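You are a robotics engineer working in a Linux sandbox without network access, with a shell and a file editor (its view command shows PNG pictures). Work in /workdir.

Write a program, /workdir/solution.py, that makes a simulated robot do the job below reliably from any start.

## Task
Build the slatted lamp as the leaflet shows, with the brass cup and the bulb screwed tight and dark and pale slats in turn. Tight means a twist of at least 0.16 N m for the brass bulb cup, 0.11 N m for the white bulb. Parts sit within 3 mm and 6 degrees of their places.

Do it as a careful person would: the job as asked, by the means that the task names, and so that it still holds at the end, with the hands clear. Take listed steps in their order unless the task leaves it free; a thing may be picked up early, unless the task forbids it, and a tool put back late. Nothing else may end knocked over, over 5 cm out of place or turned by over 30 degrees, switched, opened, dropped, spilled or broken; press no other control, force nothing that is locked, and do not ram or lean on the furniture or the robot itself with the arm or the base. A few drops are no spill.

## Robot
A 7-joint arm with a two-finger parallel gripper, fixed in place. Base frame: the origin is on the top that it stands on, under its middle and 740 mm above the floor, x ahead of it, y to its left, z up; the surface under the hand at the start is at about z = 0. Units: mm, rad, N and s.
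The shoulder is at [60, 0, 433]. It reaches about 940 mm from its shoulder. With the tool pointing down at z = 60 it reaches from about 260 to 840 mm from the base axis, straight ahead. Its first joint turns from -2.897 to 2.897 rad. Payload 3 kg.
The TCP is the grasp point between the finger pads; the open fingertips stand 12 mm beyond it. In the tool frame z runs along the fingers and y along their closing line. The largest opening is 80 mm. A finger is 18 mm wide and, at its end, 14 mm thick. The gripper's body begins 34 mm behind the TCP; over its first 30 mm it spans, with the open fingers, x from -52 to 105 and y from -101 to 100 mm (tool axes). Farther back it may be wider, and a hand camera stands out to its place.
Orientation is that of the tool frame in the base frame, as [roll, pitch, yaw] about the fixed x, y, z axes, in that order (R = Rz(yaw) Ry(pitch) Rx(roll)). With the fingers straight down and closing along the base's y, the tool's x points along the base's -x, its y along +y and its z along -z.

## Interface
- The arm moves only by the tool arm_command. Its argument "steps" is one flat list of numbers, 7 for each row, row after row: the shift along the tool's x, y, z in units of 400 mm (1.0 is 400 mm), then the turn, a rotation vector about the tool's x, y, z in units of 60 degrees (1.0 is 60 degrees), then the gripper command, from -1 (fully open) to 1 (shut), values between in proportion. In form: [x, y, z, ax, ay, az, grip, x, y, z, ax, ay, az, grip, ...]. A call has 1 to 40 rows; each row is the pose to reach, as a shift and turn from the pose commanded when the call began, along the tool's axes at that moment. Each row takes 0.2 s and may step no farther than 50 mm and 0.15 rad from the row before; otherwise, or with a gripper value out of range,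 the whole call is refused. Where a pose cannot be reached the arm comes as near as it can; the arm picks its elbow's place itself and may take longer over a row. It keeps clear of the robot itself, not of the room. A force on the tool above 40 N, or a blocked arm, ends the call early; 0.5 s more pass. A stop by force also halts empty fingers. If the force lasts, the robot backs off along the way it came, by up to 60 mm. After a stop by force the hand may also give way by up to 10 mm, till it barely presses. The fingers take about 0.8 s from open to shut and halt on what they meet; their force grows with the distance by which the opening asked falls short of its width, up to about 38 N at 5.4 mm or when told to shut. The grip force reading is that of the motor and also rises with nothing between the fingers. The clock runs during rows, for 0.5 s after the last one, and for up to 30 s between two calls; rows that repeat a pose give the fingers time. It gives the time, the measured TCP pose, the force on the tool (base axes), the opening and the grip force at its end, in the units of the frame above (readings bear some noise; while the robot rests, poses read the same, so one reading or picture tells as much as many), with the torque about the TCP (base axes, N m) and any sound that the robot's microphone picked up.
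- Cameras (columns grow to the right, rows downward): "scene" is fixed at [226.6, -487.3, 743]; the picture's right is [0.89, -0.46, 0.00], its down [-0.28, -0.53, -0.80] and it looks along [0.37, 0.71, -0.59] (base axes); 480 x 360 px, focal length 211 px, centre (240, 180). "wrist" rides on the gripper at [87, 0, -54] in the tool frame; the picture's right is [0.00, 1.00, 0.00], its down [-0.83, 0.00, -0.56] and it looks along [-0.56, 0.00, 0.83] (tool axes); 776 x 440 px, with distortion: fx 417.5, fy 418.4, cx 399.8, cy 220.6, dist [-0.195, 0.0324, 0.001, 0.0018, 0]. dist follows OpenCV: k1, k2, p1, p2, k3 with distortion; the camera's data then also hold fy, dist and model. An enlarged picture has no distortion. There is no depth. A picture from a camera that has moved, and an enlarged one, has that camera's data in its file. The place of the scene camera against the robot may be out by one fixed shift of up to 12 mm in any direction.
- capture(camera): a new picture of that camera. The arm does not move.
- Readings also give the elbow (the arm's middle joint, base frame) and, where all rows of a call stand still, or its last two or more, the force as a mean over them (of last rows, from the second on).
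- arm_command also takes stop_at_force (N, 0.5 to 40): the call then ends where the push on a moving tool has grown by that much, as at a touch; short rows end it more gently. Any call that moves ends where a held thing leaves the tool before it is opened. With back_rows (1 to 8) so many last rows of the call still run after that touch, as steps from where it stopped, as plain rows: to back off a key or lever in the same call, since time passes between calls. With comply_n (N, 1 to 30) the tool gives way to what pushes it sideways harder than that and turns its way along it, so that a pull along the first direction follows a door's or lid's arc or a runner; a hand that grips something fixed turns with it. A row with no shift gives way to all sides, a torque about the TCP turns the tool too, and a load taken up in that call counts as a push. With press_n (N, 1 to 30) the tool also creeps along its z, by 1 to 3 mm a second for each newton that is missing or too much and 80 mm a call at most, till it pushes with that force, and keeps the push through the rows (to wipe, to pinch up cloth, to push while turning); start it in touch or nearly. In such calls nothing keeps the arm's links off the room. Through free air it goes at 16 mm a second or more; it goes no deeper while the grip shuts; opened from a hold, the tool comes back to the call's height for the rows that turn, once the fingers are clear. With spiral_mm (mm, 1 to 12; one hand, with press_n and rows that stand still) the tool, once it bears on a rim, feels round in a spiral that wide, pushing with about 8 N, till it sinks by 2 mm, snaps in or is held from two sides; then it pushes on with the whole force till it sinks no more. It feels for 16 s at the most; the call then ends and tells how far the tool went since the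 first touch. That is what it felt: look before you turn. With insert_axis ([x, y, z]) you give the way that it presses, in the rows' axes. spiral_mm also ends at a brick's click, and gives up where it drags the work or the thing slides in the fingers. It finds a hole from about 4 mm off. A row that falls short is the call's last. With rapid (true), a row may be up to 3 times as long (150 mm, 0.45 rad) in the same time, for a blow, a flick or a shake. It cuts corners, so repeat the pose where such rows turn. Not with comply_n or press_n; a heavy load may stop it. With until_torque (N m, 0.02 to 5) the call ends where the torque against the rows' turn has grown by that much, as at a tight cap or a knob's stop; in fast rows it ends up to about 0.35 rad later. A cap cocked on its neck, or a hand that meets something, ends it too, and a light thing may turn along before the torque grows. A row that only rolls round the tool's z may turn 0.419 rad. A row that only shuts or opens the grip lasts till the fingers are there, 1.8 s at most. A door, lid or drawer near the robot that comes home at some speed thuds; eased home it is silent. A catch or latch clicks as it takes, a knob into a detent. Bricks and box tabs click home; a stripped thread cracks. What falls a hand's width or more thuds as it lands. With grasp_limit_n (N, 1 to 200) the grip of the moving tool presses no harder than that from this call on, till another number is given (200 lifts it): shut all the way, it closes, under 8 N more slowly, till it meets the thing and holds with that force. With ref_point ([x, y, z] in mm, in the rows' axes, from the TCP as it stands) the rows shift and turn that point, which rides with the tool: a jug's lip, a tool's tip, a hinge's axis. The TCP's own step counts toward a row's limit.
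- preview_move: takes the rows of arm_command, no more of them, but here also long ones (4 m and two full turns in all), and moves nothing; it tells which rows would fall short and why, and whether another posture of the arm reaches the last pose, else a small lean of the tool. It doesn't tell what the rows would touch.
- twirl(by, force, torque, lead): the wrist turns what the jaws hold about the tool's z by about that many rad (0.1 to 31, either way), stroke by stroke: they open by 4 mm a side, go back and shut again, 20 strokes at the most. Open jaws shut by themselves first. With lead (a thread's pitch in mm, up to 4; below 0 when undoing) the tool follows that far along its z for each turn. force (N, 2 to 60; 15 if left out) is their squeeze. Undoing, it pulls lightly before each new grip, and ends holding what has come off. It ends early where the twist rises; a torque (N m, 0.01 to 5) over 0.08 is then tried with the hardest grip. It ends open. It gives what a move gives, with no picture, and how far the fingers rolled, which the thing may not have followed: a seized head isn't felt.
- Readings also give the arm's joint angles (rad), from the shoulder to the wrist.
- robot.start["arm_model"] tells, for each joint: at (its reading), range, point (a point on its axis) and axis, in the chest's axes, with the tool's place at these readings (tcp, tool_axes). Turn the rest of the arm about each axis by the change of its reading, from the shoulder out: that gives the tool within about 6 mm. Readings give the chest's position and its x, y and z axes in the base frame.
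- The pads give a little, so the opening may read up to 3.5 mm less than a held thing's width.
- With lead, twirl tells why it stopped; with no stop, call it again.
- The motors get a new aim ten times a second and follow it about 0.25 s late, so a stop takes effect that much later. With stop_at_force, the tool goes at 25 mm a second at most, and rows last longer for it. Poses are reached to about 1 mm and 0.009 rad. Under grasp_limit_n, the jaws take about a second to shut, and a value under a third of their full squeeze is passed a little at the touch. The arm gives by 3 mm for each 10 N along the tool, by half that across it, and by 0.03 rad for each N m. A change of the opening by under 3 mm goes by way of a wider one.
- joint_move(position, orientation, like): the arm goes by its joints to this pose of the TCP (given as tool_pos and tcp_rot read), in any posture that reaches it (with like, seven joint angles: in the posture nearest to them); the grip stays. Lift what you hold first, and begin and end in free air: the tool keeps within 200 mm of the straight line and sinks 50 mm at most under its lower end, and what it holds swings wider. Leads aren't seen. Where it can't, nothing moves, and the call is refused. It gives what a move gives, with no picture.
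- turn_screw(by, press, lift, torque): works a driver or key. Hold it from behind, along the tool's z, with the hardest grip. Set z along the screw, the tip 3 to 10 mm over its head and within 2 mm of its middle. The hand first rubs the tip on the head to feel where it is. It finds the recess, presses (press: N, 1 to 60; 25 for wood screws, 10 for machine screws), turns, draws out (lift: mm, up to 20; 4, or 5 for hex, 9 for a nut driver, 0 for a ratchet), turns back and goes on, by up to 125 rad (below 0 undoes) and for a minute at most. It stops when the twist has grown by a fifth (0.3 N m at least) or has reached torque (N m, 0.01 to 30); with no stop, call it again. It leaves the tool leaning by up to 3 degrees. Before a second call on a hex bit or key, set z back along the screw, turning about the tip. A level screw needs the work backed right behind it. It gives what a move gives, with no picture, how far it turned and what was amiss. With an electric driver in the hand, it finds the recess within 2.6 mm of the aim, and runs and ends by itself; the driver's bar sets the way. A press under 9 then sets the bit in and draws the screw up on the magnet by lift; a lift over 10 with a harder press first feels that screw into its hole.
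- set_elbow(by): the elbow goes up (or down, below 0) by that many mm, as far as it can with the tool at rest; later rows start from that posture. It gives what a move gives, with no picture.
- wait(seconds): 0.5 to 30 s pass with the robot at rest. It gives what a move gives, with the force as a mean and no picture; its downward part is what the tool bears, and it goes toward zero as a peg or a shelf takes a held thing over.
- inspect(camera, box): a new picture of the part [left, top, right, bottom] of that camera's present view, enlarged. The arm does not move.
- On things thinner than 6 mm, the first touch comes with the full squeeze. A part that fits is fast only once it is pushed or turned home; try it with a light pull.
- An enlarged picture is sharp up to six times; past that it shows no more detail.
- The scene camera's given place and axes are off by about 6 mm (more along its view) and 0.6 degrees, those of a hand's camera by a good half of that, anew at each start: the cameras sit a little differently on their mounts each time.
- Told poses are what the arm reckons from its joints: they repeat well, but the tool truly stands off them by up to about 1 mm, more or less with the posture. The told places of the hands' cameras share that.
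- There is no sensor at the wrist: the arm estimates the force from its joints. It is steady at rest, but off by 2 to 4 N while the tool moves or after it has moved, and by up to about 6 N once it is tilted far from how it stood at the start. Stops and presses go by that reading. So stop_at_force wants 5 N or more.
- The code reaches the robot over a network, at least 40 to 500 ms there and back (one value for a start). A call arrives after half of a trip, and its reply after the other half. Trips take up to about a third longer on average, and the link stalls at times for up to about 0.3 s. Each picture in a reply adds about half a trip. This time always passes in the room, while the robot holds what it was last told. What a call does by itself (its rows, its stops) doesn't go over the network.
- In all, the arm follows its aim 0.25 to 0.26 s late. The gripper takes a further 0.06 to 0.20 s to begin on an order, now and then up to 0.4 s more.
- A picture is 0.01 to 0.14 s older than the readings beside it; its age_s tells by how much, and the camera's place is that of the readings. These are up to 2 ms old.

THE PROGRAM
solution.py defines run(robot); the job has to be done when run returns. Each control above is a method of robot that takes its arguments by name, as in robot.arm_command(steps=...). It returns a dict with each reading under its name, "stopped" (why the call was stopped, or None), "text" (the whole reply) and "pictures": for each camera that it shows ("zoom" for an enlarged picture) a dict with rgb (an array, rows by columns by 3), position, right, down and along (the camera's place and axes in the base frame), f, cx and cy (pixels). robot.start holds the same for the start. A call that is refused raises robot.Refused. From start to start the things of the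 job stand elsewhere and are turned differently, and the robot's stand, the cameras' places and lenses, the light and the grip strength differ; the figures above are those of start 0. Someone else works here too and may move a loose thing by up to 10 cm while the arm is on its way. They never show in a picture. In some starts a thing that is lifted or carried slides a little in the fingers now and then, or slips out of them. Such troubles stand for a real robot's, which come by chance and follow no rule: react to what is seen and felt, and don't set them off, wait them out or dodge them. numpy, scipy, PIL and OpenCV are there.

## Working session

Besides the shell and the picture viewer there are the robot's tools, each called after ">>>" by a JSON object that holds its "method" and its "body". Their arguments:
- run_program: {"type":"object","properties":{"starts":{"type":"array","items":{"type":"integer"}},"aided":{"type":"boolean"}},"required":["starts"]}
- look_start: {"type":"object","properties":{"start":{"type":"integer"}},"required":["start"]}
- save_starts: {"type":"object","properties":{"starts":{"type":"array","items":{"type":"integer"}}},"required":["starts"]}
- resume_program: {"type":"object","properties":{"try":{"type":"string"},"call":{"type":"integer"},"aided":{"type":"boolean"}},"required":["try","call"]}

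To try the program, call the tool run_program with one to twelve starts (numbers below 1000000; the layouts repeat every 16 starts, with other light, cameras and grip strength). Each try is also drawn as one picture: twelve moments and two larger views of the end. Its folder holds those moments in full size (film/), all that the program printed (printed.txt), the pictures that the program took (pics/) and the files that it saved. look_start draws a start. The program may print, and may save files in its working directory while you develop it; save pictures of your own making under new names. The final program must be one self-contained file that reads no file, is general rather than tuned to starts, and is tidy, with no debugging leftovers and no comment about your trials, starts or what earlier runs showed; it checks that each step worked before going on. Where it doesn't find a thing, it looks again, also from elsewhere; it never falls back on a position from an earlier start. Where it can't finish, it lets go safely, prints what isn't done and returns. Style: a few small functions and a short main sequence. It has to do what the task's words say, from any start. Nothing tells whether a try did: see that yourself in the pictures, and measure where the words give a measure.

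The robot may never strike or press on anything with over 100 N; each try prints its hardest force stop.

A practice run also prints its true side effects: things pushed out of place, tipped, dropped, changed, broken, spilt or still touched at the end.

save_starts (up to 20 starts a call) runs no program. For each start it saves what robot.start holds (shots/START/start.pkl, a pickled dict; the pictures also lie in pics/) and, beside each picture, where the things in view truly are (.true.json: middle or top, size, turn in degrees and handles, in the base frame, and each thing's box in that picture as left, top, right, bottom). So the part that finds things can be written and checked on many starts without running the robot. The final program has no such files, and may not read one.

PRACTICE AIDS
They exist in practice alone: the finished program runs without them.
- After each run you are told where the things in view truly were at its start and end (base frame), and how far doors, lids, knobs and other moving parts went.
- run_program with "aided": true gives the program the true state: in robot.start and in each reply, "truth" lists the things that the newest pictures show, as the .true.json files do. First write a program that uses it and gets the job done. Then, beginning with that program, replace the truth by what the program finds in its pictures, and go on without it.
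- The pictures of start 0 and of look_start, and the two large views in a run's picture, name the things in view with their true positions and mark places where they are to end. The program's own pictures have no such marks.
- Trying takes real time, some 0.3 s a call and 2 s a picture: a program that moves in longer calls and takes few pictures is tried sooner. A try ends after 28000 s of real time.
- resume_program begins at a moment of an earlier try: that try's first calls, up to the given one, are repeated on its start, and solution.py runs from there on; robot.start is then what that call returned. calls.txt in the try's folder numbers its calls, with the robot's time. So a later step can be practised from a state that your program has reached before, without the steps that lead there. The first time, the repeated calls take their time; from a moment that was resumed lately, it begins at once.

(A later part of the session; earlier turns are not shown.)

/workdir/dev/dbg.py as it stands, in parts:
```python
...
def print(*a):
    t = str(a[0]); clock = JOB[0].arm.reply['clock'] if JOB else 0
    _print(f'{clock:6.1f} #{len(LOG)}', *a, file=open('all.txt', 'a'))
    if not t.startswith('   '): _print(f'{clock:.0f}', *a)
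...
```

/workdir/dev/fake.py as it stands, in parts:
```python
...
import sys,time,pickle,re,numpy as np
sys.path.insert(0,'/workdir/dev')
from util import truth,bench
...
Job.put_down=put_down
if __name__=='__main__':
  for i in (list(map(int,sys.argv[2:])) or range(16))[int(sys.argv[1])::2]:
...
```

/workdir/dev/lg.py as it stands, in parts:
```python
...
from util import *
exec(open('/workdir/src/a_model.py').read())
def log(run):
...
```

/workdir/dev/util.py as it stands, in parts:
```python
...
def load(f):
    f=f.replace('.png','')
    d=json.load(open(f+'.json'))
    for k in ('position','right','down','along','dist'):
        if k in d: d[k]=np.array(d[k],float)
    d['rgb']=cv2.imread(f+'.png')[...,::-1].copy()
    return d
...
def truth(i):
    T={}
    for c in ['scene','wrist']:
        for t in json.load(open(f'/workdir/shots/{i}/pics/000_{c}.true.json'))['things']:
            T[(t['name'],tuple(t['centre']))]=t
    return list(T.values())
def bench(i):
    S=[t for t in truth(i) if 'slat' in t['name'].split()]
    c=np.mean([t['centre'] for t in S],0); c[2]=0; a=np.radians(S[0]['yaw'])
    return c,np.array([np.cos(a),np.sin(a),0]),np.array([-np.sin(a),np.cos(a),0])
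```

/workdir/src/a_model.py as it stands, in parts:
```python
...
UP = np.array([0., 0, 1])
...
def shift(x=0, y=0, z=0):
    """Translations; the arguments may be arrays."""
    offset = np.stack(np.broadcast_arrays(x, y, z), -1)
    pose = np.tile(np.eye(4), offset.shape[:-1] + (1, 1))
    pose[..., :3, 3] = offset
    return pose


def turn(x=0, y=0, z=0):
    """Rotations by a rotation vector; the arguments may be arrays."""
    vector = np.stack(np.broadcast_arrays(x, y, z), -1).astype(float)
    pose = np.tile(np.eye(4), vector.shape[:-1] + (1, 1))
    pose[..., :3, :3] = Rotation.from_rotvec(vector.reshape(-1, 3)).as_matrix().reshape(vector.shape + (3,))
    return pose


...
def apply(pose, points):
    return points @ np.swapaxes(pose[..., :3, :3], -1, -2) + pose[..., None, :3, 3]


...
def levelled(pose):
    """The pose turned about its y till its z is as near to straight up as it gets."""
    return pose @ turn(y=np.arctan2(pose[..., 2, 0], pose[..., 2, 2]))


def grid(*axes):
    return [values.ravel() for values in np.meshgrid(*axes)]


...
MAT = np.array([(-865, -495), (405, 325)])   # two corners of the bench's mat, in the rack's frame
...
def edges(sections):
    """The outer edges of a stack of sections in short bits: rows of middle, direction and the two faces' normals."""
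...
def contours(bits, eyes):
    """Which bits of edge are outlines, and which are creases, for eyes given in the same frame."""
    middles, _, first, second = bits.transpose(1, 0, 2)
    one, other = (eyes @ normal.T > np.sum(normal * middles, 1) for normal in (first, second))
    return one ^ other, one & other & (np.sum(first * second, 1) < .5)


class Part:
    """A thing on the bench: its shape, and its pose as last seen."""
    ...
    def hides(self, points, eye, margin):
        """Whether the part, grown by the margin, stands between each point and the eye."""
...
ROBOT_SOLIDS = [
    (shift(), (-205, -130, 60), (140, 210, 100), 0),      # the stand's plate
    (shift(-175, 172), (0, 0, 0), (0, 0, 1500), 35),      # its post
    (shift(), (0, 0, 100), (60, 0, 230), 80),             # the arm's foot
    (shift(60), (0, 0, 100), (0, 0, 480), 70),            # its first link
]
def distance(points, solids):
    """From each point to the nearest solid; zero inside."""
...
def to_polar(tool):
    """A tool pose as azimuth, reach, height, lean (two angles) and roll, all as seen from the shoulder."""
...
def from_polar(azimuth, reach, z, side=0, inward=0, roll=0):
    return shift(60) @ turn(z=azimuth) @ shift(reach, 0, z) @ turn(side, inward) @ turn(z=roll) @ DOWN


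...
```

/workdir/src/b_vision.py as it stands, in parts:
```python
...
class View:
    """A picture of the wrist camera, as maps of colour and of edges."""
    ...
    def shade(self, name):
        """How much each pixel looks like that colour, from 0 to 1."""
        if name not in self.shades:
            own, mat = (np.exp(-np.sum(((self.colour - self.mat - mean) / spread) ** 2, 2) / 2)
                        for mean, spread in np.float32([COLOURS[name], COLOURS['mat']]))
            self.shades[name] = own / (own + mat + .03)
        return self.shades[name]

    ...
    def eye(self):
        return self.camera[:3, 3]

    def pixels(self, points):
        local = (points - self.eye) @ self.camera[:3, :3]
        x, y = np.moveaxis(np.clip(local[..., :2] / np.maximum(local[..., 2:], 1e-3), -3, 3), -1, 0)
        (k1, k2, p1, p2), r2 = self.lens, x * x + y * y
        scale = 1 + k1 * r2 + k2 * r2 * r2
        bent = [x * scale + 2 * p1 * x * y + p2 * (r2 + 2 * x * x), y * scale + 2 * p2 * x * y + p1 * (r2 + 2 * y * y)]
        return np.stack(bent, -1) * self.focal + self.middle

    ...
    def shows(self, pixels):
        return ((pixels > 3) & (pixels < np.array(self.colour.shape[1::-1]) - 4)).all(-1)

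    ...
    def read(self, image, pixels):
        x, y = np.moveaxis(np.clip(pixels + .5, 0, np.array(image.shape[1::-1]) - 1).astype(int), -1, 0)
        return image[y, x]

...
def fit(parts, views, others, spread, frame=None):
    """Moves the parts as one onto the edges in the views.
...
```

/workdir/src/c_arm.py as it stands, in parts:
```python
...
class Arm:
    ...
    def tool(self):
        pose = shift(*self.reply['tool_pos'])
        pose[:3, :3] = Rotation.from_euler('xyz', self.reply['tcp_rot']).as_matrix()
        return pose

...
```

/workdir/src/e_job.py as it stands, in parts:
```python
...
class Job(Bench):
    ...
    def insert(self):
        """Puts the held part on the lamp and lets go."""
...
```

```bash
cd /workdir; python3 - <<'E'
import pickle,numpy as np
np.set_printoptions(precision=1,suppress=True,linewidth=200)
for run in ('200','206'):
  L=pickle.load(open(f'runs/030_start{run}/log.pkl','rb'))
  for i,l in enumerate(L):
    if l['held'] is not None and l['held']>=8 and i<105:
        n,m,P=l['things'][l['held']]; c=P[:3,3]+P[:3,2]*57.5
        T=[t for t in l['truth'] if t['name']==n]
        if not T: continue
        t=min(T,key=lambda t:np.linalg.norm(t['centre']-c))
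        print(run,i+1,l['by'][-1],n[:3],'tool',l['tool'][:3,3],'est bottom',P[:3,3],'true',t['centre'][:2],t['foot_top_z'][0],'true hold',round(l['tool'][2,3]-t['foot_top_z'][0],1),'est',round(l['tool'][2,3]-P[2,3],1), 'tilt',t['tilt'],'yaw',t['yaw'],round(np.degrees(np.arctan2(P[1,0],P[0,0])),1))
E
```

```text
200 62 pick wal tool [ 300.  -275.   155.7] est bottom [ 299.4 -274.6   50.7] true [300.0, -274.0] 50.0 true hold 105.7 est 105.0 tilt 1 yaw -180.0 -179.8
200 63 insert wal tool [432.8  18.5 393.1] est bottom [433.   18.9 288.5] true [433.0, 18.0] 287.0 true hold 106.1 est 104.6 tilt 0 yaw -156.0 -156.4
200 64 insert wal tool [432.   17.1 270.3] est bottom [432.4  17.1 164.9] true [432.0, 17.0] 164.0 true hold 106.3 est 105.4 tilt 1 yaw -156.0 -156.5
200 67 pick wal tool [ 360.2 -204.7  155.3] est bottom [ 359.7 -204.9   48.8] true [360.0, -205.0] 48.0 true hold 107.3 est 106.5 tilt 0 yaw -180.0 -179.7
200 68 insert wal tool [392.  105.6 395. ] est bottom [392.5 105.7 289. ] true [392.0, 105.0] 288.0 true hold 107.0 est 106.0 tilt 0 yaw -156.0 -156.2
200 69 insert wal tool [394.2 105.6 270.1] est bottom [393.6 105.5 164.2] true [394.0, 105.0] 163.0 true hold 107.1 est 105.9 tilt 1 yaw -156.0 -156.2
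200 72 pick wal tool [ 240.2 -275.7  156.3] est bottom [ 240.7 -276.1   50.7] true [240.0, -275.0] 50.0 true hold 106.3 est 105.6 tilt 0 yaw -180.0 -179.9
200 73 insert wal tool [457.4  80.5 393.6] est bottom [456.7  80.  289.1] true [456.0, 80.0] 287.0 true hold 106.6 est 104.5 tilt 1 yaw -67.0 -66.8
200 74 insert wal tool [457.3  80.  270.1] est bottom [456.8  81.1 163.9] true [456.0, 80.0] 164.0 true hold 106.1 est 106.2 tilt 1 yaw -66.0 -65.7
200 78 pick wal tool [ 180.3 -203.8  158.1] est bottom [ 181.4 -203.2   50. ] true [181.0, -204.0] 49.0 true hold 109.1 est 108.1 tilt 0 yaw -180.0 -179.6
200 79 insert wal tool [368.5  42.4 394.9] est bottom [368.6  41.5 287.7] true [369.0, 40.0] 286.0 true hold 108.9 est 107.2 tilt 0 yaw 114.0 113.9
200 80 insert wal tool [368.8  43.4 271.7] est bottom [369.2  43.  165.3] true [369.0, 41.0] 163.0 true hold 108.7 est 106.4 tilt 0 yaw 114.0 113.9
200 81 lower wal tool [368.   43.3 258.4] est bottom [368.4  42.4 151.1] true [368.0, 41.0] 149.0 true hold 109.4 est 107.3 tilt 0 yaw 113.0 113.5
200 82 lower wal tool [368.   43.3 258.4] est bottom [368.4  43.  151. ] true [368.0, 41.0] 149.0 true hold 109.4 est 107.4 tilt 0 yaw 113.0 113.5
200 85 pick map tool [ 360.4 -275.8  156.2] est bottom [ 360.6 -275.1   50.2] true [361.0, -275.0] 50.0 true hold 106.2 est 106.0 tilt 0 yaw 180.0 179.8
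200 86 insert map tool [455.6  46.1 393.7] est bottom [455.7  46.2 288.6] true [455.0, 46.0] 287.0 true hold 106.7 est 105.1 tilt 1 yaw -111.0 -110.4
200 87 insert map tool [457.2  43.6 271. ] est bottom [457.4  44.  165.8] true [457.0, 44.0] 164.0 true hold 107.0 est 105.2 tilt 1 yaw -111.0 -110.7
200 90 pick map tool [ 300.6 -205.1  156. ] est bottom [ 301.4 -205.    50.6] true [301.0, -205.0] 50.0 true hold 106.0 est 105.4 tilt 0 yaw -180.0 -179.6
200 91 insert map tool [428.6 106.9 392.6] est bottom [428.9 106.5 287.3] true [429.0, 106.0] 286.0 true hold 106.6 est 105.3 tilt 0 yaw 159.0 159.5
200 92 insert map tool [429.5 106.5 271.1] est bottom [429.9 106.5 165. ] true [430.0, 105.0] 165.0 true hold 106.1 est 106.1 tilt 0 yaw 159.0 159.4
200 96 pick map tool [ 179.3 -274.7  155.5] est bottom [ 178.9 -275.1   49.7] true [180.0, -274.0] 49.0 true hold 106.5 est 105.8 tilt 0 yaw -180.0 -179.6
200 97 insert map tool [395.5  15.5 394. ] est bottom [395.4  15.4 289.6] true [396.0, 15.0] 287.0 true hold 107.0 est 104.4 tilt 0 yaw 160.0 159.6
200 98 insert map tool [396.4  16.3 270.5] est bottom [396.4  16.4 165.5] true [396.0, 16.0] 164.0 true hold 106.5 est 105.0 tilt 0 yaw 159.0 159.1
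200 99 lower map tool [396.5  15.9 256. ] est bottom [396.5  16.2 151.1] true [396.0, 15.0] 149.0 true hold 107.0 est 104.9 tilt 1 yaw 159.0 158.6
200 102 pick map tool [ 239.6 -205.6  157.7] est bottom [ 240.3 -205.8   50.9] true [240.0, -205.0] 50.0 true hold 107.7 est 106.8 tilt 0 yaw -180.0 -179.8
200 103 insert map tool [365.4  78.3 395.1] est bottom [366.   78.9 289.5] true [366.0, 78.0] 287.0 true hold 108.1 est 105.6 tilt 0 yaw -110.0 -110.4
200 104 insert map tool [366.8  78.6 271.7] est bottom [367.3  79.1 165.7] true [366.0, 79.0] 164.0 true hold 107.7 est 106.0 tilt 0 yaw -111.0 -110.6
200 105 lower map tool [367.7  78.2 256.9] est bottom [368.   78.3 151.4] true [367.0, 78.0] 149.0 true hold 107.9 est 105.5 tilt 0 yaw -111.0 -110.6
206 56 pick wal tool [ 249.6 -325.   156. ] est bottom [ 250.3 -324.9   49.9] true [250.0, -325.0] 49.0 true hold 107.0 est 106.1 tilt 0 yaw 180.0 179.8
206 57 insert wal tool [ 436.7 -173.5  393.4] est bottom [ 436.1 -173.4  288.3] true [437.0, -174.0] 287.0 true hold 106.4 est 105.1 tilt 0 yaw 178.0 177.6
206 58 insert wal tool [ 436.5 -174.8  268.9] est bottom [ 435.7 -174.5  163.9] true [437.0, -175.0] 162.0 true hold 106.9 est 105.0 tilt 0 yaw 177.0 177.3
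206 59 lower wal tool [ 435.8 -174.1  255.9] est bottom [ 435.1 -174.5  152.3] true [436.0, -174.0] 149.0 true hold 106.9 est 103.6 tilt 0 yaw 178.0 177.8
206 60 lower wal tool [ 435.9 -174.2  255.9] est bottom [ 434.4 -174.3  152.6] true [436.0, -174.0] 149.0 true hold 106.9 est 103.3 tilt 0 yaw 178.0 177.8
206 61 lower wal tool [ 435.9 -174.1  254.6] est bottom [ 434.8 -174.1  151.4] true [436.0, -174.0] 149.0 true hold 105.6 est 103.2 tilt 0 yaw 178.0 178.2
206 62 insert wal tool [ 436.5 -173.9  391.7] est bottom [ 434.9 -173.6  289.1] true [437.0, -174.0] 287.0 true hold 104.7 est 102.6 tilt 0 yaw 177.0 177.2
206 63 insert wal tool [ 437.7 -174.7  266.8] est bottom [ 436.6 -175.   165.3] true [438.0, -175.0] 162.0 true hold 104.8 est 101.5 tilt 0 yaw 178.0 178.4
206 64 lower wal tool [ 438.2 -173.7  254.6] est bottom [ 436.5 -172.8  154. ] true [437.0, -174.0] 149.0 true hold 105.6 est 100.6 tilt 1 yaw 178.0 177.9
206 65 lower wal tool [ 438.4 -174.2  254.7] est bottom [ 437.3 -173.9  154. ] true [438.0, -174.0] 149.0 true hold 105.7 est 100.7 tilt 1 yaw 178.0 177.9
206 66 lower wal tool [ 438.9 -174.4  253.1] est bottom [ 437.3 -174.3  152.5] true [438.0, -174.0] 149.0 true hold 104.1 est 100.6 tilt 1 yaw 178.0 178.1
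206 67 insert wal tool [ 438.2 -173.7  390. ] est bottom [ 435.9 -173.5  288.9] true [438.0, -174.0] 286.0 true hold 104.0 est 101.1 tilt 1 yaw 178.0 178.2
206 68 insert wal tool [ 438.9 -174.5  265.9] est bottom [ 437.  -174.7  164.9] true [438.0, -174.0] 162.0 true hold 103.9 est 101.0 tilt 1 yaw 179.0 179.2
206 69 lower wal tool [ 439.4 -174.5  253.3] est bottom [ 437.4 -174.   152.3] true [438.0, -174.0] 149.0 true hold 104.3 est 101.0 tilt 1 yaw 179.0 179.2
206 70 lower wal tool [ 439.7 -174.5  253.3] est bottom [ 436.6 -174.1  151.5] true [439.0, -174.0] 149.0 true hold 104.3 est 101.8 tilt 1 yaw 179.0 179.2
206 73 pick wal tool [ 310.6 -254.1  156.5] est bottom [ 311.  -254.    50.3] true [311.0, -254.0] 49.0 true hold 107.5 est 106.2 tilt 0 yaw 180.0 179.9
206 74 insert wal tool [438.2 -79.  394.7] est bottom [438.4 -78.9 287.8] true [438.0, -79.0] 288.0 true hold 106.7 est 106.9 tilt 0 yaw -180.0 -179.8
206 75 insert wal tool [437.6 -78.8 271. ] est bottom [437.6 -78.9 165.6] true [438.0, -79.0] 164.0 true hold 107.0 est 105.4 tilt 0 yaw -180.0 -179.8
206 76 lower wal tool [438.1 -79.7 256.2] est bottom [437.1 -78.5 151.4] true [438.0, -79.0] 149.0 true hold 107.2 est 104.8 tilt 1 yaw -180.0 -179.8
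206 77 lower wal tool [438.2 -79.7 256.2] est bottom [436.6 -78.4 152.4] true [438.0, -79.0] 149.0 true hold 107.2 est 103.8 tilt 1 yaw -180.0 -179.8
206 78 lower wal tool [438.9 -79.4 254.6] est bottom [437.4 -78.8 151.4] true [438.0, -79.0] 149.0 true hold 105.6 est 103.2 tilt 1 yaw -180.0 -179.6
206 81 pick wal tool [ 190.4 -324.8  156. ] est bottom [ 192.  -325.2   50.1] true [192.0, -324.0] 49.0 true hold 107.0 est 105.9 tilt 0 yaw 180.0 179.9
206 82 insert wal tool [ 487.  -127.2  394.1] est bottom [ 486.7 -126.3  289. ] true [487.0, -126.0] 287.0 true hold 107.1 est 105.1 tilt 1 yaw -90.0 -89.6
206 83 insert wal tool [ 486.7 -127.8  270. ] est bottom [ 486.8 -127.   164.1] true [486.0, -126.0] 163.0 true hold 107.0 est 105.9 tilt 0 yaw -89.0 -89.2
206 86 pick wal tool [ 130.8 -255.   156.3] est bottom [ 131.3 -255.2   49.1] true [131.0, -255.0] 48.0 true hold 108.3 est 107.2 tilt 0 yaw 180.0 179.7
206 87 insert wal tool [ 390.9 -127.1  393.5] est bottom [ 390.3 -127.5  288.8] true [391.0, -127.0] 285.0 true hold 108.5 est 104.7 tilt 0 yaw -90.0 -89.7
206 88 insert wal tool [ 390.2 -127.7  270. ] est bottom [ 390.6 -127.6  164.3] true [390.0, -127.0] 162.0 true hold 108.0 est 105.7 tilt 1 yaw -90.0 -89.8
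206 89 lower wal tool [ 390.1 -126.7  257.4] est bottom [ 390.3 -127.2  153.6] true [390.0, -126.0] 149.0 true hold 108.4 est 103.8 tilt 0 yaw -90.0 -89.8
206 90 lower wal tool [ 390.4 -126.8  257.4] est bottom [ 390.9 -127.6  152.4] true [390.0, -126.0] 149.0 true hold 108.4 est 105.0 tilt 1 yaw -90.0 -89.8
206 93 pick map tool [ 310.5 -324.6  155.4] est bottom [ 309.8 -325.2   49. ] true [310.0, -324.0] 48.0 true hold 107.4 est 106.4 tilt 0 yaw -180.0 -179.6
206 94 insert map tool [406.  -93.5 394. ] est bottom [404.8 -93.4 289.2] true [406.0, -93.0] 287.0 true hold 107.0 est 104.8 tilt 1 yaw -135.0 -134.7
206 95 insert map tool [405.6 -92.5 269.1] est bottom [404.9 -92.4 164.5] true [405.0, -92.0] 162.0 true hold 107.1 est 104.6 tilt 1 yaw -135.0 -134.7
206 96 lower map tool [405.4 -92.  267.6] est bottom [405.1 -92.9 163.3] true [405.0, -91.0] 161.0 true hold 106.6 est 104.3 tilt 0 yaw -135.0 -135.2
206 97 lower map tool [405.6 -92.2 267.5] est bottom [405.1 -93.  164.1] true [406.0, -91.0] 161.0 true hold 106.5 est 103.4 tilt 0 yaw -135.0 -135.2
206 98 lower map tool [404.5 -92.5 256. ] est bottom [403.8 -93.6 152.6] true [404.0, -92.0] 149.0 true hold 107.0 est 103.4 tilt 0 yaw -135.0 -135.4
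206 99 insert map tool [405.6 -91.9 391.1] est bottom [405.7 -92.6 288.6] true [406.0, -92.0] 284.0 true hold 107.1 est 102.5 tilt 0 yaw -135.0 -135.4
206 100 insert map tool [405.4 -91.6 268. ] est bottom [404.3 -92.2 164. ] true [405.0, -91.0] 161.0 true hold 107.0 est 104.0 tilt 0 yaw -135.0 -134.9
206 101 lower map tool [405.4 -91.2 267.4] est bottom [405.3 -92.8 163.7] true [405.0, -91.0] 161.0 true hold 106.4 est 103.7 tilt 0 yaw -135.0 -135.4
206 102 lower map tool [404.9 -91.  266.9] est bottom [404.3 -92.5 164.3] true [405.0, -91.0] 160.0 true hold 106.9 est 102.6 tilt 0 yaw -135.0 -135.4
206 103 lower map tool [404.8 -91.9 254.6] est bottom [404.3 -93.1 151.7] true [404.0, -92.0] 149.0 true hold 105.6 est 102.9 tilt 0 yaw -135.0 -135.4
206 104 insert map tool [405.4 -91.1 389.8] est bottom [403.6 -92.1 288.3] true [405.0, -91.0] 284.0 true hold 105.8 est 101.5 tilt 1 yaw -135.0 -135.5
206 105 insert map tool [406.9 -91.3 267.2] est bottom [405.3 -92.5 165.3] true [406.0, -91.0] 162.0 true hold 105.2 est 101.9 tilt 1 yaw -135.0 -135.4
```

```bash
cd /workdir; python3 - <<'E'
import pickle,numpy as np,glob
np.set_printoptions(precision=1,suppress=True,linewidth=200)
L=pickle.load(open('runs/028_start161/log.pkl','rb')); print(L[20].keys()); print([l['tag'] for l in L][:40])
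print(L[20]['hold'] if 'hold' in L[20] else None, L[20].get('held'))
E
sed -n 1,200p dev/aid.py | grep -n "LOG\|def " | head -40
```

```text
dict_keys(['tag', 'part', 'clock', 'tool', 'held', 'hold', 'width', 'truth', 'zoom', 'poses', 'rack'])
['survey', 'survey', 'survey', 'survey', 'survey', 'survey', 'calib+lamp', 'calib+lamp', 'calib+lamp', 'calib+lamp', 'calib+lamp', 'look', 'hand', 'lamp+hand', 'lamp+seat', 'look', 'hand', 'lamp+hand', 'lamp+seat', 'look', 'hand', 'lamp+hand', 'lamp+seat', 'look', 'hand', 'recover+lamp']
[[-0.7 -0.7  0.1 -2.3]
 [-0.7  0.7  0.   0.6]
 [-0.1 -0.1 -1.  14.9]
 [ 0.   0.   0.   1. ]] disc
5:LOG = []
7:def print(*a):
11:def snap(self, tag, part=None, zoom=None):
16:        LOG[-1]['tag'] += '+' + tag; return self._truth
20:    LOG.append(dict(tag=tag, part=part and part.name, clock=arm.reply['clock'], tool=arm.tool, held=arm.held and arm.held.name, hold=arm.hold, width=arm.reply['width'],
23:def match(self, part, truth):
27:def true_pose(t, part):
29:def survey(self):
51:def look_at(self, part):
58:def look_in_hand(self):
69:def look_at_lamp(self):
83:def check_seat(self, part):
91:def recover(self):
112:def finish(self):
116:def run(robot):
119:    pickle.dump(LOG, open('log.pkl', 'wb'))
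121:def leaf(i):
```

```bash
cd /workdir; python3 - <<'E'
import pickle,numpy as np,glob
np.set_printoptions(precision=1,suppress=True,linewidth=200)
for f in sorted(glob.glob('runs/02[78]_*/log.pkl'))+sorted(glob.glob('runs/030_*/log.pkl')):
  L=pickle.load(open(f,'rb')); prev=None; out=[]; n=0
  for i,l in enumerate(L):
    h=l['held']
    if h is None: prev=None; continue
    if not isinstance(h,str): h=l['things'][h][0]
    kind=h.split()[-1]
    T=[t for t in l['truth'] or [] if t['name'].split()[-1]==kind]
    if not T: continue
    t=min(T,key=lambda t:np.linalg.norm(t['centre']-l['tool'][:3,3]))
    H={'foot':94,'cone':13.5,'ball':20,'disc':8,'spool':16,'hub':12,'cup':23.5,'bulb':40,'slat':57.5}[kind]
    est=(l['tool']@l['hold'])@[0,0,H,1]
    d=np.array(t['centre'])-l['tool'][:3,3]
    if prev is None:
        n+=1
        e=np.array(t['centre'])-est[:3]
        if np.linalg.norm(e)>2.5: out.append(f'{kind}@first{e}t{t["tilt"]}')
    elif abs(d[2]-prev[2])>2.2 or t['tilt']>2: out.append(f'{kind}:{d[2]-prev[2]:.0f}t{t["tilt"]}')
    prev=d
  print(f[5:17],n,' '.join(out)[:600])
E
```

```text
027_start2/l 15 
028_start160 1 foot@first[ -0.2  -0.7 -12.4]t0
028_start161 4 ball:-4t0
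028_start163 16 spool@first[ 0.9 -1.8  1.7]t1
028_start164 15 slat:-2t0
028_start165 15 
028_start166 15 
028_start167 15 
028_start168 16 hub@first[2.1 0.2 3.4]t0 hub:-3t0
028_start169 16 
028_start170 12 
028_start171 15 
028_start172 9 
030_start200 16 foot:-3t0
030_start201 0 
030_start204 10 foot@first[ 2.6  0.3 -6.2]t0 foot@first[ -0.1  -0.6 -45.9]t0 foot@first[ -1.8  -1.3 -47.1]t0 foot@first[ -0.2   0.3 -46.4]t0 foot@first[ -0.2  -1.7 -10.2]t0 foot@first[ 0.5 -0.8 -6.9]t1 foot@first[ 0.9 -1.2 -7.1]t0 foot@first[ 0.3 -1.2 -8. ]t0 foot@first[ 0.1 -1.7 -6.5]t0 foot@first[ 1.5  0.  -8.1]t0
030_start206 15 
```

```bash
cd /workdir; cat > dev/cov.py <<'E'
import sys; sys.path.insert(0,'/workdir/dev')
from util import truth,bench,pickle,np
exec(open('/workdir/src/a_model.py').read())
np.set_printoptions(precision=2,suppress=True,linewidth=200)
CAM=shift(87,0,-54); CAM[:3,:3]=np.transpose([[0,1,0],[-.83,0,-.56],[-.56,0,.83]])
def vis(tool,P,rad=0):
    C=tool@CAM; l=apply(inv(C),P); x,y=l[:,0]/np.maximum(l[:,2],1),l[:,1]/np.maximum(l[:,2],1); r2=x*x+y*y; s=1-.195*r2+.0324*r2*r2
    ok=(abs(x*s*417)<365)&(abs(y*s*418)<200)&(l[:,2]>0)&(r2<3)&(norm(l,axis=1)<950)
    ray=np.linspace(P,np.tile(C[:3,3],(len(P),1)),60,axis=1)[:,1:]
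    return ok&(distance(ray,ROBOT_SOLIDS).min(1)>0)
def things(i):
    T=[t for t in truth(i)]
    return T
if __name__=='__main__':
  import matplotlib; matplotlib.use('Agg'); import matplotlib.pyplot as plt
  fig,ax=plt.subplots(1,2,figsize=(16,8))
  for i in range(16):
    c,u,v=bench(i)
    R=shift(*c)@turn(z=np.arctan2(u[1],u[0])); R=R@turn(z=np.pi*(inv(R)[1,3]>0))
    for t in truth(i):
        p=np.array(t['centre']); k=t['name'].split()[-1]; col={'foot':'r','hub':'b','slat':'g'}.get(k,'k')
        ax[0].plot(*p[:2],col+'.'); ax[1].plot(*apply(inv(R),p[None])[0,:2],col+'.')
    ax[1].text(*inv(R)[:2,3],str(i))
  ax[0].plot([-205,140,140,-205,-205],[-130,-130,210,210,-130]); ax[0].axis('equal'); ax[1].axis('equal'); plt.tight_layout(); plt.savefig('/tmp/c.png',dpi=70)
E
python3 dev/cov.py || echo nompl
```

```text
nomplTraceback (most recent call last):
  File "/workdir/dev/cov.py", line 15, in <module>
    import matplotlib; matplotlib.use('Agg'); import matplotlib.pyplot as plt
    ^^^^^^^^^^^^^^^^^
ModuleNotFoundError: No module named 'matplotlib'
```

```bash
cd /workdir; python3 - <<'E'
s=open('dev/cov.py').read(); s=s[:s.index("if __name__")]; open('dev/cov.py','w').write(s)
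exec(s)
im=np.full((800,1500,3),255,np.uint8); import cv2
A=lambda p:(int(250+p[0]*.45),int(400-p[1]*.45)); B=lambda p:(int(1200+p[0]*.5),int(400-p[1]*.5))
cv2.rectangle(im,A((-205,-130)),A((140,210)),(0,0,0)); cv2.rectangle(im,B(MAT[0]),B(MAT[1]),(0,0,0))
for i in range(16):
    c,u,v=bench(i)
    R=shift(*c)@turn(z=np.arctan2(u[1],u[0])); R=R@turn(z=np.pi*(inv(R)[1,3]>0))
    for t in truth(i):
        p=np.array(t['centre']); k=t['name'].split()[-1]; col={'foot':(0,0,255),'hub':(255,0,0),'slat':(0,160,0)}.get(k,(0,0,0))
        cv2.circle(im,A(p),3,col,-1); cv2.circle(im,B(apply(inv(R),p[None])[0]),3,col,-1)
    o=inv(R)[:3,3]; cv2.putText(im,str(i),B(o),0,.5,(200,0,200)); cv2.line(im,B(o),B(o+60*inv(R)[:3,0]),(200,0,200))
cv2.imwrite('/tmp/c.png',im)
E
```

```text
(no output)
```

View /tmp/c.png

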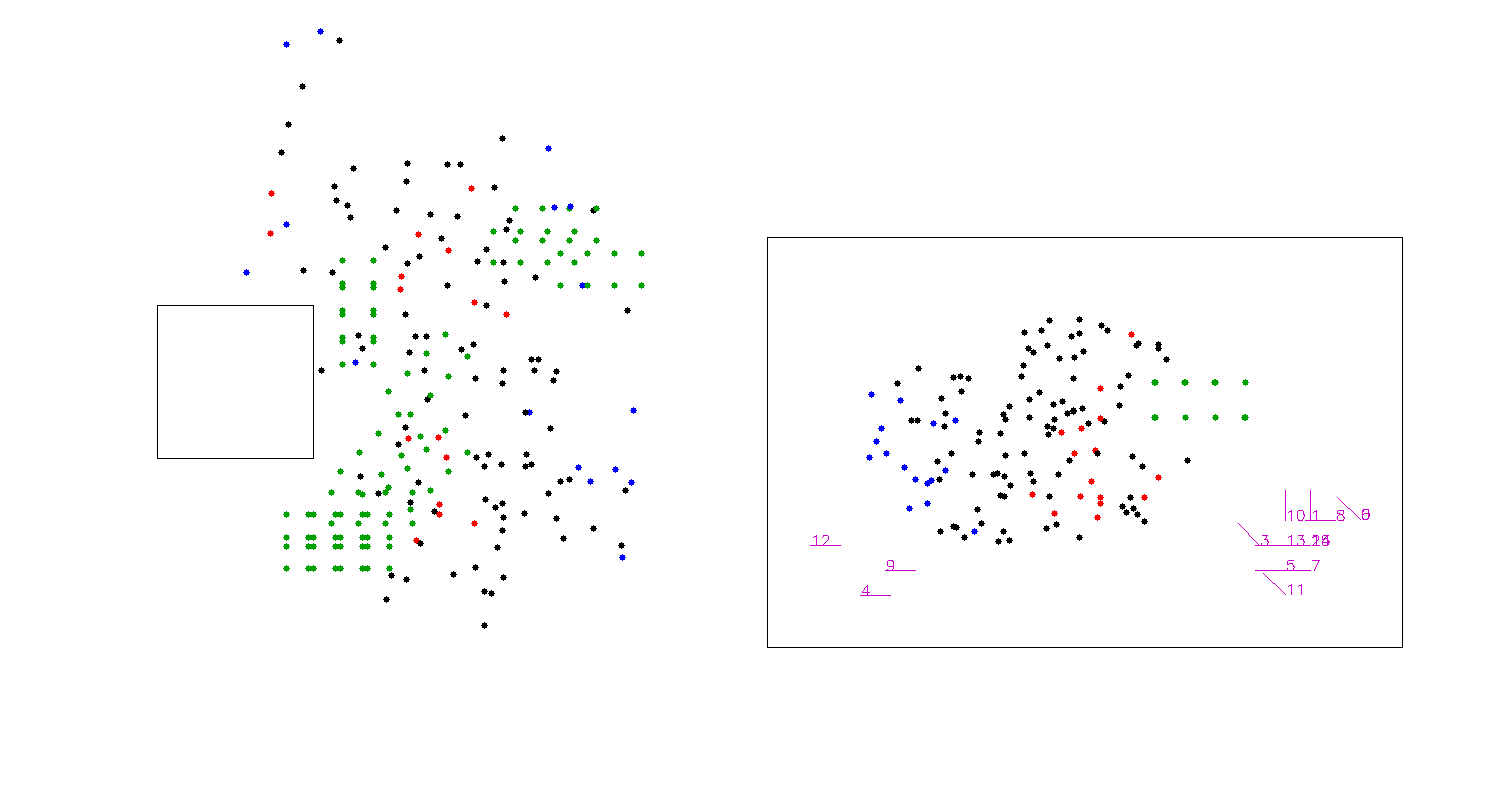

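```bash
cd /workdir; cat > /tmp/t.py <<'E'
exec(open('/workdir/dev/cov.py').read())
x,y=grid(np.arange(-200,900,25),np.arange(-800,900,25)); P=np.column_stack([x,y,0*x+15.]); az=np.arctan2(y,x-60); r=np.hypot(x-60,y)
P=P[(r<850)&(az>-1.55)&(az<1.95)&(distance(P+70*UP,ROBOT_SOLIDS)>15)]
Q=np.array([t['centre'] for i in range(16) for t in truth(i)]); Q[:,2]=15
def rep(S):
    n=sum(vis(from_polar(a,re,450,roll=ro),P)*1 for a,re,ro in S); m=sum(vis(from_polar(a,re,450,roll=ro),Q)*1 for a,re,ro in S)
    print(len(S),np.bincount(n)/len(P),np.bincount(m),Q[m<2][:,:2].tolist())
rep([(a,360,ro) for a,ro in [(.75,0),(.45,-1.5),(0,0),(-.45,1.5),(-.75,0)]])
rep([(a,360,ro) for a,ro in [(1.3,0),(1.3,-1.5),(.45,-1.5),(.45,0),(-.45,0),(-.45,1.5),(-1.1,1.5),(-1.1,0)]])
rep([(a,360,ro) for a,ro in [(1.2,0),(1.2,-1.5),(.4,0),(.4,1.5),(-.4,0),(-.4,-1.5),(-1.2,0),(-1.2,1.5)]])
rep([(a,360,ro) for a,ro in [(1.5,-1.7),(1.2,0),(.8,1.7),(.4,0),(0,-1.7),(-.4,0),(-.8,1.7),(-1.2,0)]])
rep([(a,360,ro) for a,ro in [(1.6,-1.8),(1.3,0),(.9,1.8),(.5,0),(.5,-1.8),(-.3,0),(-.6,1.8),(-1,0)]])
C=[(a,360,ro) for a in np.arange(-1.6,1.9,.2) for ro in (-2,-1.5,-.75,0,.75,1.5,2.2)]
V=np.array([vis(from_polar(a,re,450,roll=ro),P) for a,re,ro in C])
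r=np.hypot(P[:,0]-60,P[:,1]); w=1/r
for N in (7,8,9):
  best=None; rng=np.random.default_rng(0)
  for rs in range(6):
    S=list(rng.integers(len(C),size=N))
    val=lambda n:(np.array([0,3,5,5.7,6]+[6]*20)[n]*w).sum(-1)
    for it in range(4):
        for k in range(N):
            n=V[S].sum(0)-V[S[k]]; S[k]=np.argmax(val(n+V))
    v=val(V[S].sum(0))
    if best is None or v>best[0]: best=v,sorted(S)
  S=[C[i] for i in best[1]]; print([(round(float(a),1),ro) for a,_,ro in S]); rep(S)
E
python3 /tmp/t.py
```

```text
5 [0.07 0.3  0.21 0.15 0.2  0.06] [ 1 69 69 44 61 12] [[47.0, 460.0], [86.0, 612.0], [199.0, 798.0], [80.0, 790.0], [205.0, 310.0], [205.0, 190.0], [275.0, 250.0], [205.0, 250.0], [205.0, 130.0], [275.0, 190.0], [275.0, 130.0], [190.0, -255.0], [250.0, -255.0], [130.0, -255.0], [190.0, -325.0], [130.0, -325.0], [250.0, 115.0], [244.0, -117.0], [202.0, -159.0], [293.0, -166.0], [251.0, -209.0], [183.0, 283.0], [242.0, 144.0], [80.0, 390.0], [285.0, -207.0], [140.0, -305.0], [200.0, -305.0], [80.0, -305.0], [140.0, -375.0], [80.0, -375.0], [560.0, 582.0], [190.0, -305.0], [130.0, -305.0], [130.0, -375.0], [240.0, -205.0], [300.0, -205.0], [180.0, -205.0], [240.0, -275.0], [180.0, -275.0], [119.0, 287.0], [-7.0, 283.0], [45.0, 369.0], [117.0, 696.0], [156.0, 818.0], [205.0, 260.0], [205.0, 140.0], [275.0, 200.0], [205.0, 200.0], [275.0, 260.0], [275.0, 140.0], [69.0, 550.0], [308.0, -194.0], [260.0, -255.0], [140.0, -255.0], [200.0, -325.0], [200.0, -255.0], [80.0, -255.0], [140.0, -325.0], [80.0, -325.0], [190.0, -255.0], [250.0, -255.0], [130.0, -255.0], [190.0, -325.0], [130.0, -325.0], [246.0, -170.0], [190.0, -255.0], [250.0, -255.0], [130.0, -255.0], [190.0, -325.0], [130.0, -325.0]]
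8 [0.01 0.16 0.09 0.19 0.23 0.17 0.11 0.04] [ 1 19 19 38 70 66 28 15] [[86.0, 612.0], [80.0, 790.0], [130.0, -255.0], [130.0, -325.0], [140.0, -305.0], [80.0, -305.0], [190.0, -305.0], [130.0, -305.0], [-7.0, 283.0], [117.0, 696.0], [156.0, 818.0], [69.0, 550.0], [140.0, -255.0], [80.0, -255.0], [140.0, -325.0], [80.0, -325.0], [130.0, -255.0], [130.0, -325.0], [130.0, -255.0], [130.0, -325.0]]
8 [0.   0.07 0.21 0.15 0.42 0.11 0.04] [ 0 14 34 65 86 44 13] [[130.0, -255.0], [130.0, -325.0], [140.0, -305.0], [80.0, -305.0], [130.0, -305.0], [119.0, 287.0], [-7.0, 283.0], [80.0, -255.0], [140.0, -325.0], [80.0, -325.0], [130.0, -255.0], [130.0, -325.0], [130.0, -255.0], [130.0, -325.0]]
8 [0.   0.06 0.18 0.29 0.31 0.15 0.01] [ 0 23 29 79 72 48  5] [[190.0, -255.0], [130.0, -255.0], [130.0, -325.0], [140.0, -305.0], [200.0, -305.0], [80.0, -305.0], [190.0, -305.0], [130.0, -305.0], [180.0, -205.0], [240.0, -275.0], [180.0, -275.0], [-7.0, 283.0], [140.0, -255.0], [200.0, -255.0], [80.0, -255.0], [140.0, -325.0], [80.0, -325.0], [190.0, -255.0], [130.0, -255.0], [130.0, -325.0], [190.0, -255.0], [130.0, -255.0], [130.0, -325.0]]
8 [0.   0.09 0.18 0.25 0.26 0.19 0.03] [ 0 30 21 66 59 68 12] [[190.0, -255.0], [250.0, -255.0], [130.0, -255.0], [130.0, -325.0], [251.0, -209.0], [140.0, -305.0], [200.0, -305.0], [80.0, -305.0], [80.0, -375.0], [190.0, -305.0], [130.0, -305.0], [240.0, -205.0], [180.0, -205.0], [240.0, -275.0], [180.0, -275.0], [-7.0, 283.0], [260.0, -255.0], [140.0, -255.0], [200.0, -255.0], [80.0, -255.0], [140.0, -325.0], [80.0, -325.0], [190.0, -255.0], [250.0, -255.0], [130.0, -255.0], [130.0, -325.0], [190.0, -255.0], [250.0, -255.0], [130.0, -255.0], [130.0, -325.0]]
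[(-1.6, 1.5), (-1.4, 1.5), (-0.6, 1.5), (-0.2, -0.75), (0.4, 2.2), (0.6, 0.75), (0.8, 0.75)]
7 [0.   0.01 0.09 0.54 0.34 0.02 0.  ] [  0   1  11 115 119   9   1] [[870.0, 325.0]]
[(-1.6, 1.5), (-1.4, 1.5), (-0.2, -0.75), (-0.0, 1.5), (0.6, -1.5), (0.6, 0.75), (0.6, 2.2), (0.8, 0.75)]
8 [0.   0.01 0.03 0.28 0.57 0.1  0.01] [  0   0   2  26 183  43   2] []
[(-1.6, 1.5), (-1.4, 1.5), (-0.2, -0.75), (-0.2, 1.5), (-0.0, -1.5), (0.6, 0.75), (0.6, 0.75), (0.8, 2.2), (1.8, -1.5)]
9 [0.   0.   0.02 0.12 0.56 0.23 0.07 0.  ] [  0   0   1  23 139  73  19   1] []
```

```bash
cd /workdir; python3 - <<'E'
s=open('/tmp/t.py').read(); exec(s[:s.index("rep([(a,360,ro) for a,ro in [(.75")])
for ro in (1.1,1.3,1.5,1.7):
  for re in (330,360):
    print(ro,re); rep([(a,re,ro) for a in (-1.6,-.9,-.2,.5,1.2)]+[(a,re,-ro) for a in (1.7,1,.3,-.4)])
rep([(a,360,1.5) for a in (-1.5,-.75,0,.75)]+[(.8,360,0)]+[(a,360,-1.5) for a in (1.6,.8,0,-.6)])
rep([(a,360,1.5) for a in (-1.5,-.75,0,.75)]+[(1,360,0)]+[(a,360,-1.5) for a in (1.2,.4,-.4)]+[(-.3,360,0)])
E
```

```text
1.1 330
9 [0.   0.   0.07 0.2  0.29 0.27 0.17] [ 0  0  2 39 46 97 72] []
1.1 360
9 [0.   0.   0.08 0.21 0.31 0.27 0.12] [ 1  0  2 53 63 87 50] [[158.0, 66.0]]
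1.3 330
9 [0.   0.   0.08 0.21 0.3  0.25 0.15 0.01] [  0   0   1  38  46 101  63   7] []
1.3 360
9 [0.   0.   0.09 0.21 0.32 0.26 0.12 0.  ] [  0   0   1  43  49 106  56   1] []
1.5 330
9 [0.   0.01 0.09 0.2  0.31 0.22 0.16] [ 0  0  2 22 68 89 75] []
1.5 360
9 [0.   0.01 0.09 0.22 0.32 0.22 0.14] [  0   0   2  26  66 104  58] []
1.7 330
9 [0.   0.02 0.14 0.19 0.31 0.18 0.16 0.01] [ 0  0 12 15 79 74 72  4] []
1.7 360
9 [0.   0.02 0.14 0.2  0.31 0.17 0.14 0.01 0.  ] [ 0  0  8 22 79 71 72  4] []
9 [0.   0.03 0.07 0.18 0.31 0.28 0.11 0.02] [ 0  0  3 13 94 91 49  6] []
9 [0.   0.01 0.15 0.17 0.22 0.29 0.13 0.03] [ 0  0  7 38 58 98 44 11] []
```

```bash
cd /workdir; cat > dev/lg.py <<'E'
import sys,pickle,glob,re,time; sys.path.insert(0,'/workdir/dev')
from util import load
_src=''.join(open(f'/workdir/src/{f}').read() for f in ('a_model.py','b_vision.py','c_arm.py','d_bench.py','e_job.py'))
exec(compile(_src,'sol','exec'))
np.set_printoptions(precision=2,suppress=True,linewidth=200)
def log(run):
    d=glob.glob(f'/workdir/runs/{run}' if '_' in run else f'/workdir/runs/*_start{run}')[-1]
    L=pickle.load(open(d+'/log.pkl','rb'))
    F=sorted((f for f in glob.glob(d+'/pics/*_wrist.png') if '/000_' not in f),key=lambda f:int(f.split('/')[-1].split('_')[0]))
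    for l,f in zip(L,F): l['file']=f
    return L
_P={}
def P0(name,pose=None):
    if name not in _P: _P[name]=Part(name)
    p=copy(_P[name]); p.pose=pose; return p
def view(l,corr=None):
    hand=[P0('black finger',l['tool']@turn(z=a)@shift(0,l['width']/2+9.5)@turn(x=.13)) for a in (0,np.pi)]
    p=load(l['file']); v=View(p,hand,l['corr'] if corr is None else corr); v.rgb=p['rgb']; return v
def scene(l):
    out=[]
    for n,m,P in l['things']:
        p=P0(n,P); p.mounted=m; out.append(p)
    return out
def draw(v,parts,others=None,s=2,col=(0,255,0),im=None):
    parts=[p for p in parts if p.pose is not None]
    if im is None: im=cv2.resize(v.rgb[...,::-1],None,fx=s,fy=s,interpolation=cv2.INTER_CUBIC)
    for p in parts:
        o,c=contours(p.edges,apply(inv(p.pose),v.eye[None])[0]); b=p.edges[o|c]; P=apply(p.pose,b[:,0]); k=v.shows(v.pixels(P))
        for q in [p,*v.hand,*(others if others is not None else parts)]:
            if q.pose is not None: k[k]=~q.hides(P[k],v.eye,-.5 if q is p else .7)
        for u in (v.pixels(P[k])+.5)*s-.5: cv2.circle(im,tuple(np.rint(u*4).astype(int).tolist()),3,col,-1,cv2.LINE_AA,2)
    return im
E
python3 - <<'E'
exec(open('/workdir/dev/lg.py').read())
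for r in ('201','200','204','206'):
  L=log(r)
  for l in L[:15 if r=='201' else 9]:
    v=view(l); print(r,to_polar(l['tool'])[[0,5]],v.mat,round(float(v.shade('mat').mean()),2))
E
```

```text
201 [ 0.9 -0. ] [-0.02  0.04  4.52] 0.4
201 [ 0.6 -1.5] [-0.01  0.03  4.79] 0.29
201 [0.15 0.  ] [-0.02  0.04  4.66] 0.29
201 [-0.31  1.5 ] [-0.02  0.03  4.71] 0.34
201 [-0.6  0. ] [0.   0.03 4.75] 0.18
201 [ 1.5 -0. ] [-0.01  0.05  4.64] 0.4
201 [ 1.2 -1.5] [-0.02  0.03  4.63] 0.35
201 [0.75 0.  ] [-0.02  0.04  4.65] 0.39
201 [0.3 1.5] [-0.02  0.04  4.58] 0.36
201 [-0. -0.] [-0.01  0.04  4.68] 0.25
201 [ 0.3 -0. ] [-0.02  0.04  4.59] 0.32
201 [-0.  -1.5] [-0.    0.03  4.82] 0.24
201 [-0.45  0.  ] [-0.    0.04  4.68] 0.2
201 [-0.9  1.5] [-0.01  0.04  4.61] 0.23
201 [-1.2  0. ] [ 0.09 -0.    5.04] 0.17
200 [-0.15  0.  ] [-0.09  0.06  4.78] 0.36
200 [-0.45 -1.51] [-0.09  0.07  4.55] 0.32
200 [-0.9   0.01] [-0.09  0.06  4.75] 0.4
200 [-1.35  1.5 ] [-0.08  0.05  4.75] 0.37
200 [-1.65 -0.  ] [-0.08  0.07  4.67] 0.33
200 [-0.31 -0.22] [-0.09  0.05  4.79] 0.34
200 [-0.89  1.93] [-0.08  0.05  4.76] 0.28
200 [-0.56  2.66] [-0.08  0.04  4.89] 0.28
200 [-0.17  3.32] [-0.09  0.05  4.82] 0.33
204 [0.94 0.  ] [-0.05  0.06  4.67] 0.39
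204 [ 0.64 -1.5 ] [-0.06  0.05  4.85] 0.3
204 [0.19 0.  ] [-0.06  0.05  4.93] 0.32
204 [-0.26  1.49] [-0.06  0.05  4.82] 0.37
204 [-0.56  0.  ] [-0.04  0.05  4.97] 0.2
204 [0.31 0.21] [-0.07  0.05  4.77] 0.38
204 [0.14 1.95] [-0.07  0.05  4.81] 0.34
204 [0.27 2.87] [-0.06  0.05  4.86] 0.34
204 [0.37 3.3 ] [-0.06  0.05  4.7 ] 0.37
206 [-0.15  0.  ] [-0.07  0.05  4.57] 0.35
206 [-0.45 -1.5 ] [-0.08  0.06  4.36] 0.33
206 [-0.9  0. ] [-0.07  0.05  4.51] 0.38
206 [-1.35  1.5 ] [-0.07  0.04  4.64] 0.36
206 [-1.65 -0.  ] [-0.07  0.07  4.41] 0.32
206 [-0.35 -0.18] [-0.08  0.04  4.55] 0.36
206 [-0.8   1.84] [-0.07  0.04  4.7 ] 0.33
206 [-0.55  2.64] [-0.07  0.03  4.64] 0.31
206 [-0.23  3.37] [-0.08  0.04  4.64] 0.35
```

```bash
cd /workdir; cat > dev/hold.py <<'E'
exec(open('/workdir/dev/lg.py').read())
SP=[None,(.5,.1,2,0,.008,0),(.5,.1,.7,0,.004,0),(.3,.1,3,0,.003,0),(1,.1,0,0,.002,0),(.5,.4,2,.003,.008,0)]
rows=[]
for r in sys.argv[1:]:
  L=log(r); ref=None
  for i,l in enumerate(L):
    h=l['held']
    if h is None: ref=None; continue
    if ref is None: ref=l['hold']; n=0
    if l['by'][-1]!='insert' or h<8: continue
    n+=1
    if n!=2: continue
    S=scene(l); part=S[h]; v=view(l)
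    t=min((t for t in l['truth'] if t['name']==part.name),key=lambda t:norm(t['centre']-part.centre))
    hub=S[5]; nx=scene(L[i+1]); hub=nx[5]
    th=[t for t in l['truth'] if 'hub' in t['name']][0]
    e=[]
    for sp in SP:
        part.pose=l['tool']@ref
        if sp: m=fit([part],[v],[p for p in S if p is not part and p.pose is not None],sp,levelled(l['tool']))[0]
        d=(part.centre-[*t['centre'][:2],np.mean(t['foot_top_z'])])-np.append(hub.pose[:2,3]-th['centre'][:2],0)
        e.append(d@levelled(l['tool'])[:3,:3])
    rows.append(e); print(r,i,np.array(e).round(1).tolist())
rows=np.array(rows); print(rows.mean(0)); print(np.sqrt((rows**2).mean(0)))
E
python3 dev/hold.py 200 206
```

```text
200 63 [[-0.9, 0.3, 1.3], [-0.6, 0.4, 1.2], [-0.7, 0.4, 1.5], [-0.9, 0.4, 2.1], [-0.6, 0.4, 1.3], [-0.5, 0.4, 1.1]]
200 68 [[-1.2, 0.9, 0.6], [-0.7, 0.4, 0.7], [-0.6, 0.4, 0.8], [-1.0, 0.4, 1.5], [-0.3, 0.4, 0.6], [-1.1, 0.4, 1.8]]
200 73 [[0.1, 0.4, 0.5], [0.5, -0.3, -0.4], [0.2, -0.3, 0.4], [0.2, -0.3, 0.4], [0.3, -0.3, 0.5], [0.2, -0.3, 0.3]]
200 79 [[-0.9, 0.1, 0.5], [-1.0, 0.1, 0.8], [-0.9, 0.1, 0.6], [-0.9, 0.1, 0.5], [-0.9, 0.1, 0.5], [-0.9, 0.1, 0.6]]
200 86 [[-0.8, 0.5, 1.0], [-0.3, 0.0, 0.6], [-0.4, 0.1, 1.0], [-0.6, 0.1, 1.8], [-0.2, 0.0, 1.0], [-0.6, -0.0, 1.2]]
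200 91 [[-1.3, 0.8, 0.7], [-1.2, 0.8, 1.3], [-1.1, 0.8, 1.0], [-1.3, 0.8, 2.0], [-0.8, 0.8, 0.7], [-1.4, 0.7, 1.2]]
200 97 [[-1.0, -0.3, 0.7], [-0.9, 0.0, 1.8], [-0.7, 0.1, 1.3], [-1.0, 0.0, 2.7], [-0.3, 0.1, 0.7], [-0.7, 0.1, 1.6]]
200 103 [[-0.4, -0.0, 0.9], [-0.2, -0.4, 0.6], [-0.3, -0.4, 0.9], [-0.4, -0.4, 1.1], [-0.3, -0.4, 0.9], [-0.4, -0.5, 1.5]]
206 57 [[-1.0, 0.4, 0.8], [-1.6, 0.5, 2.6], [-1.1, 0.5, 0.9], [-1.1, 0.5, 1.2], [-1.0, 0.5, 0.8], [-1.2, 0.5, 1.3]]
206 74 [[0.5, 0.4, 0.8], [-0.3, 0.8, 1.4], [-0.2, 0.8, 0.8], [0.2, 0.8, 0.1], [-0.3, 0.8, 0.8], [0.0, 0.9, 0.5]]
206 82 [[-0.3, -0.4, 1.1], [-0.5, -0.5, 1.3], [-0.4, -0.5, 1.1], [-0.4, -0.4, 1.0], [-0.5, -0.5, 1.1], [-0.5, -0.4, 1.2]]
206 87 [[0.7, 0.2, 0.8], [0.8, 0.2, 3.4], [0.5, 0.3, 0.9], [0.8, 0.3, 6.2], [0.6, 0.3, 0.8], [0.8, 0.3, 3.5]]
206 94 [[0.2, 0.4, 0.7], [-0.3, 0.3, 2.0], [-0.0, 0.4, 1.1], [-0.0, 0.3, 1.7], [0.2, 0.4, 0.7], [-0.2, 0.2, 1.9]]
206 137 [[0.2, -0.2, 0.3], [-0.2, 0.0, 1.1], [-0.1, 0.0, 0.6], [0.0, 0.0, 0.6], [-0.1, 0.0, 0.3], [0.1, 0.1, 0.6]]
206 149 [[0.9, -0.2, 0.4], [0.1, 0.2, 1.2], [0.3, 0.2, 0.6], [0.5, 0.2, 0.6], [0.2, 0.2, 0.4], [0.2, 0.3, 1.0]]
206 157 [[-1.2, 0.5, 0.7], [-1.8, 1.0, 2.2], [-1.4, 1.0, 1.1], [-1.4, 1.0, 1.4], [-3.5, 0.9, 0.7], [-1.5, 1.0, 1.9]]
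[[-0.4   0.25  0.73]
 [-0.5   0.24  1.35]
 [-0.44  0.24  0.91]
 [-0.46  0.24  1.54]
 [-0.47  0.24  0.73]
 [-0.47  0.24  1.33]]
[[0.81 0.44 0.77]
 [0.82 0.47 1.61]
 [0.69 0.47 0.95]
 [0.8  0.47 2.07]
 [1.   0.47 0.77]
 [0.78 0.48 1.51]]
```

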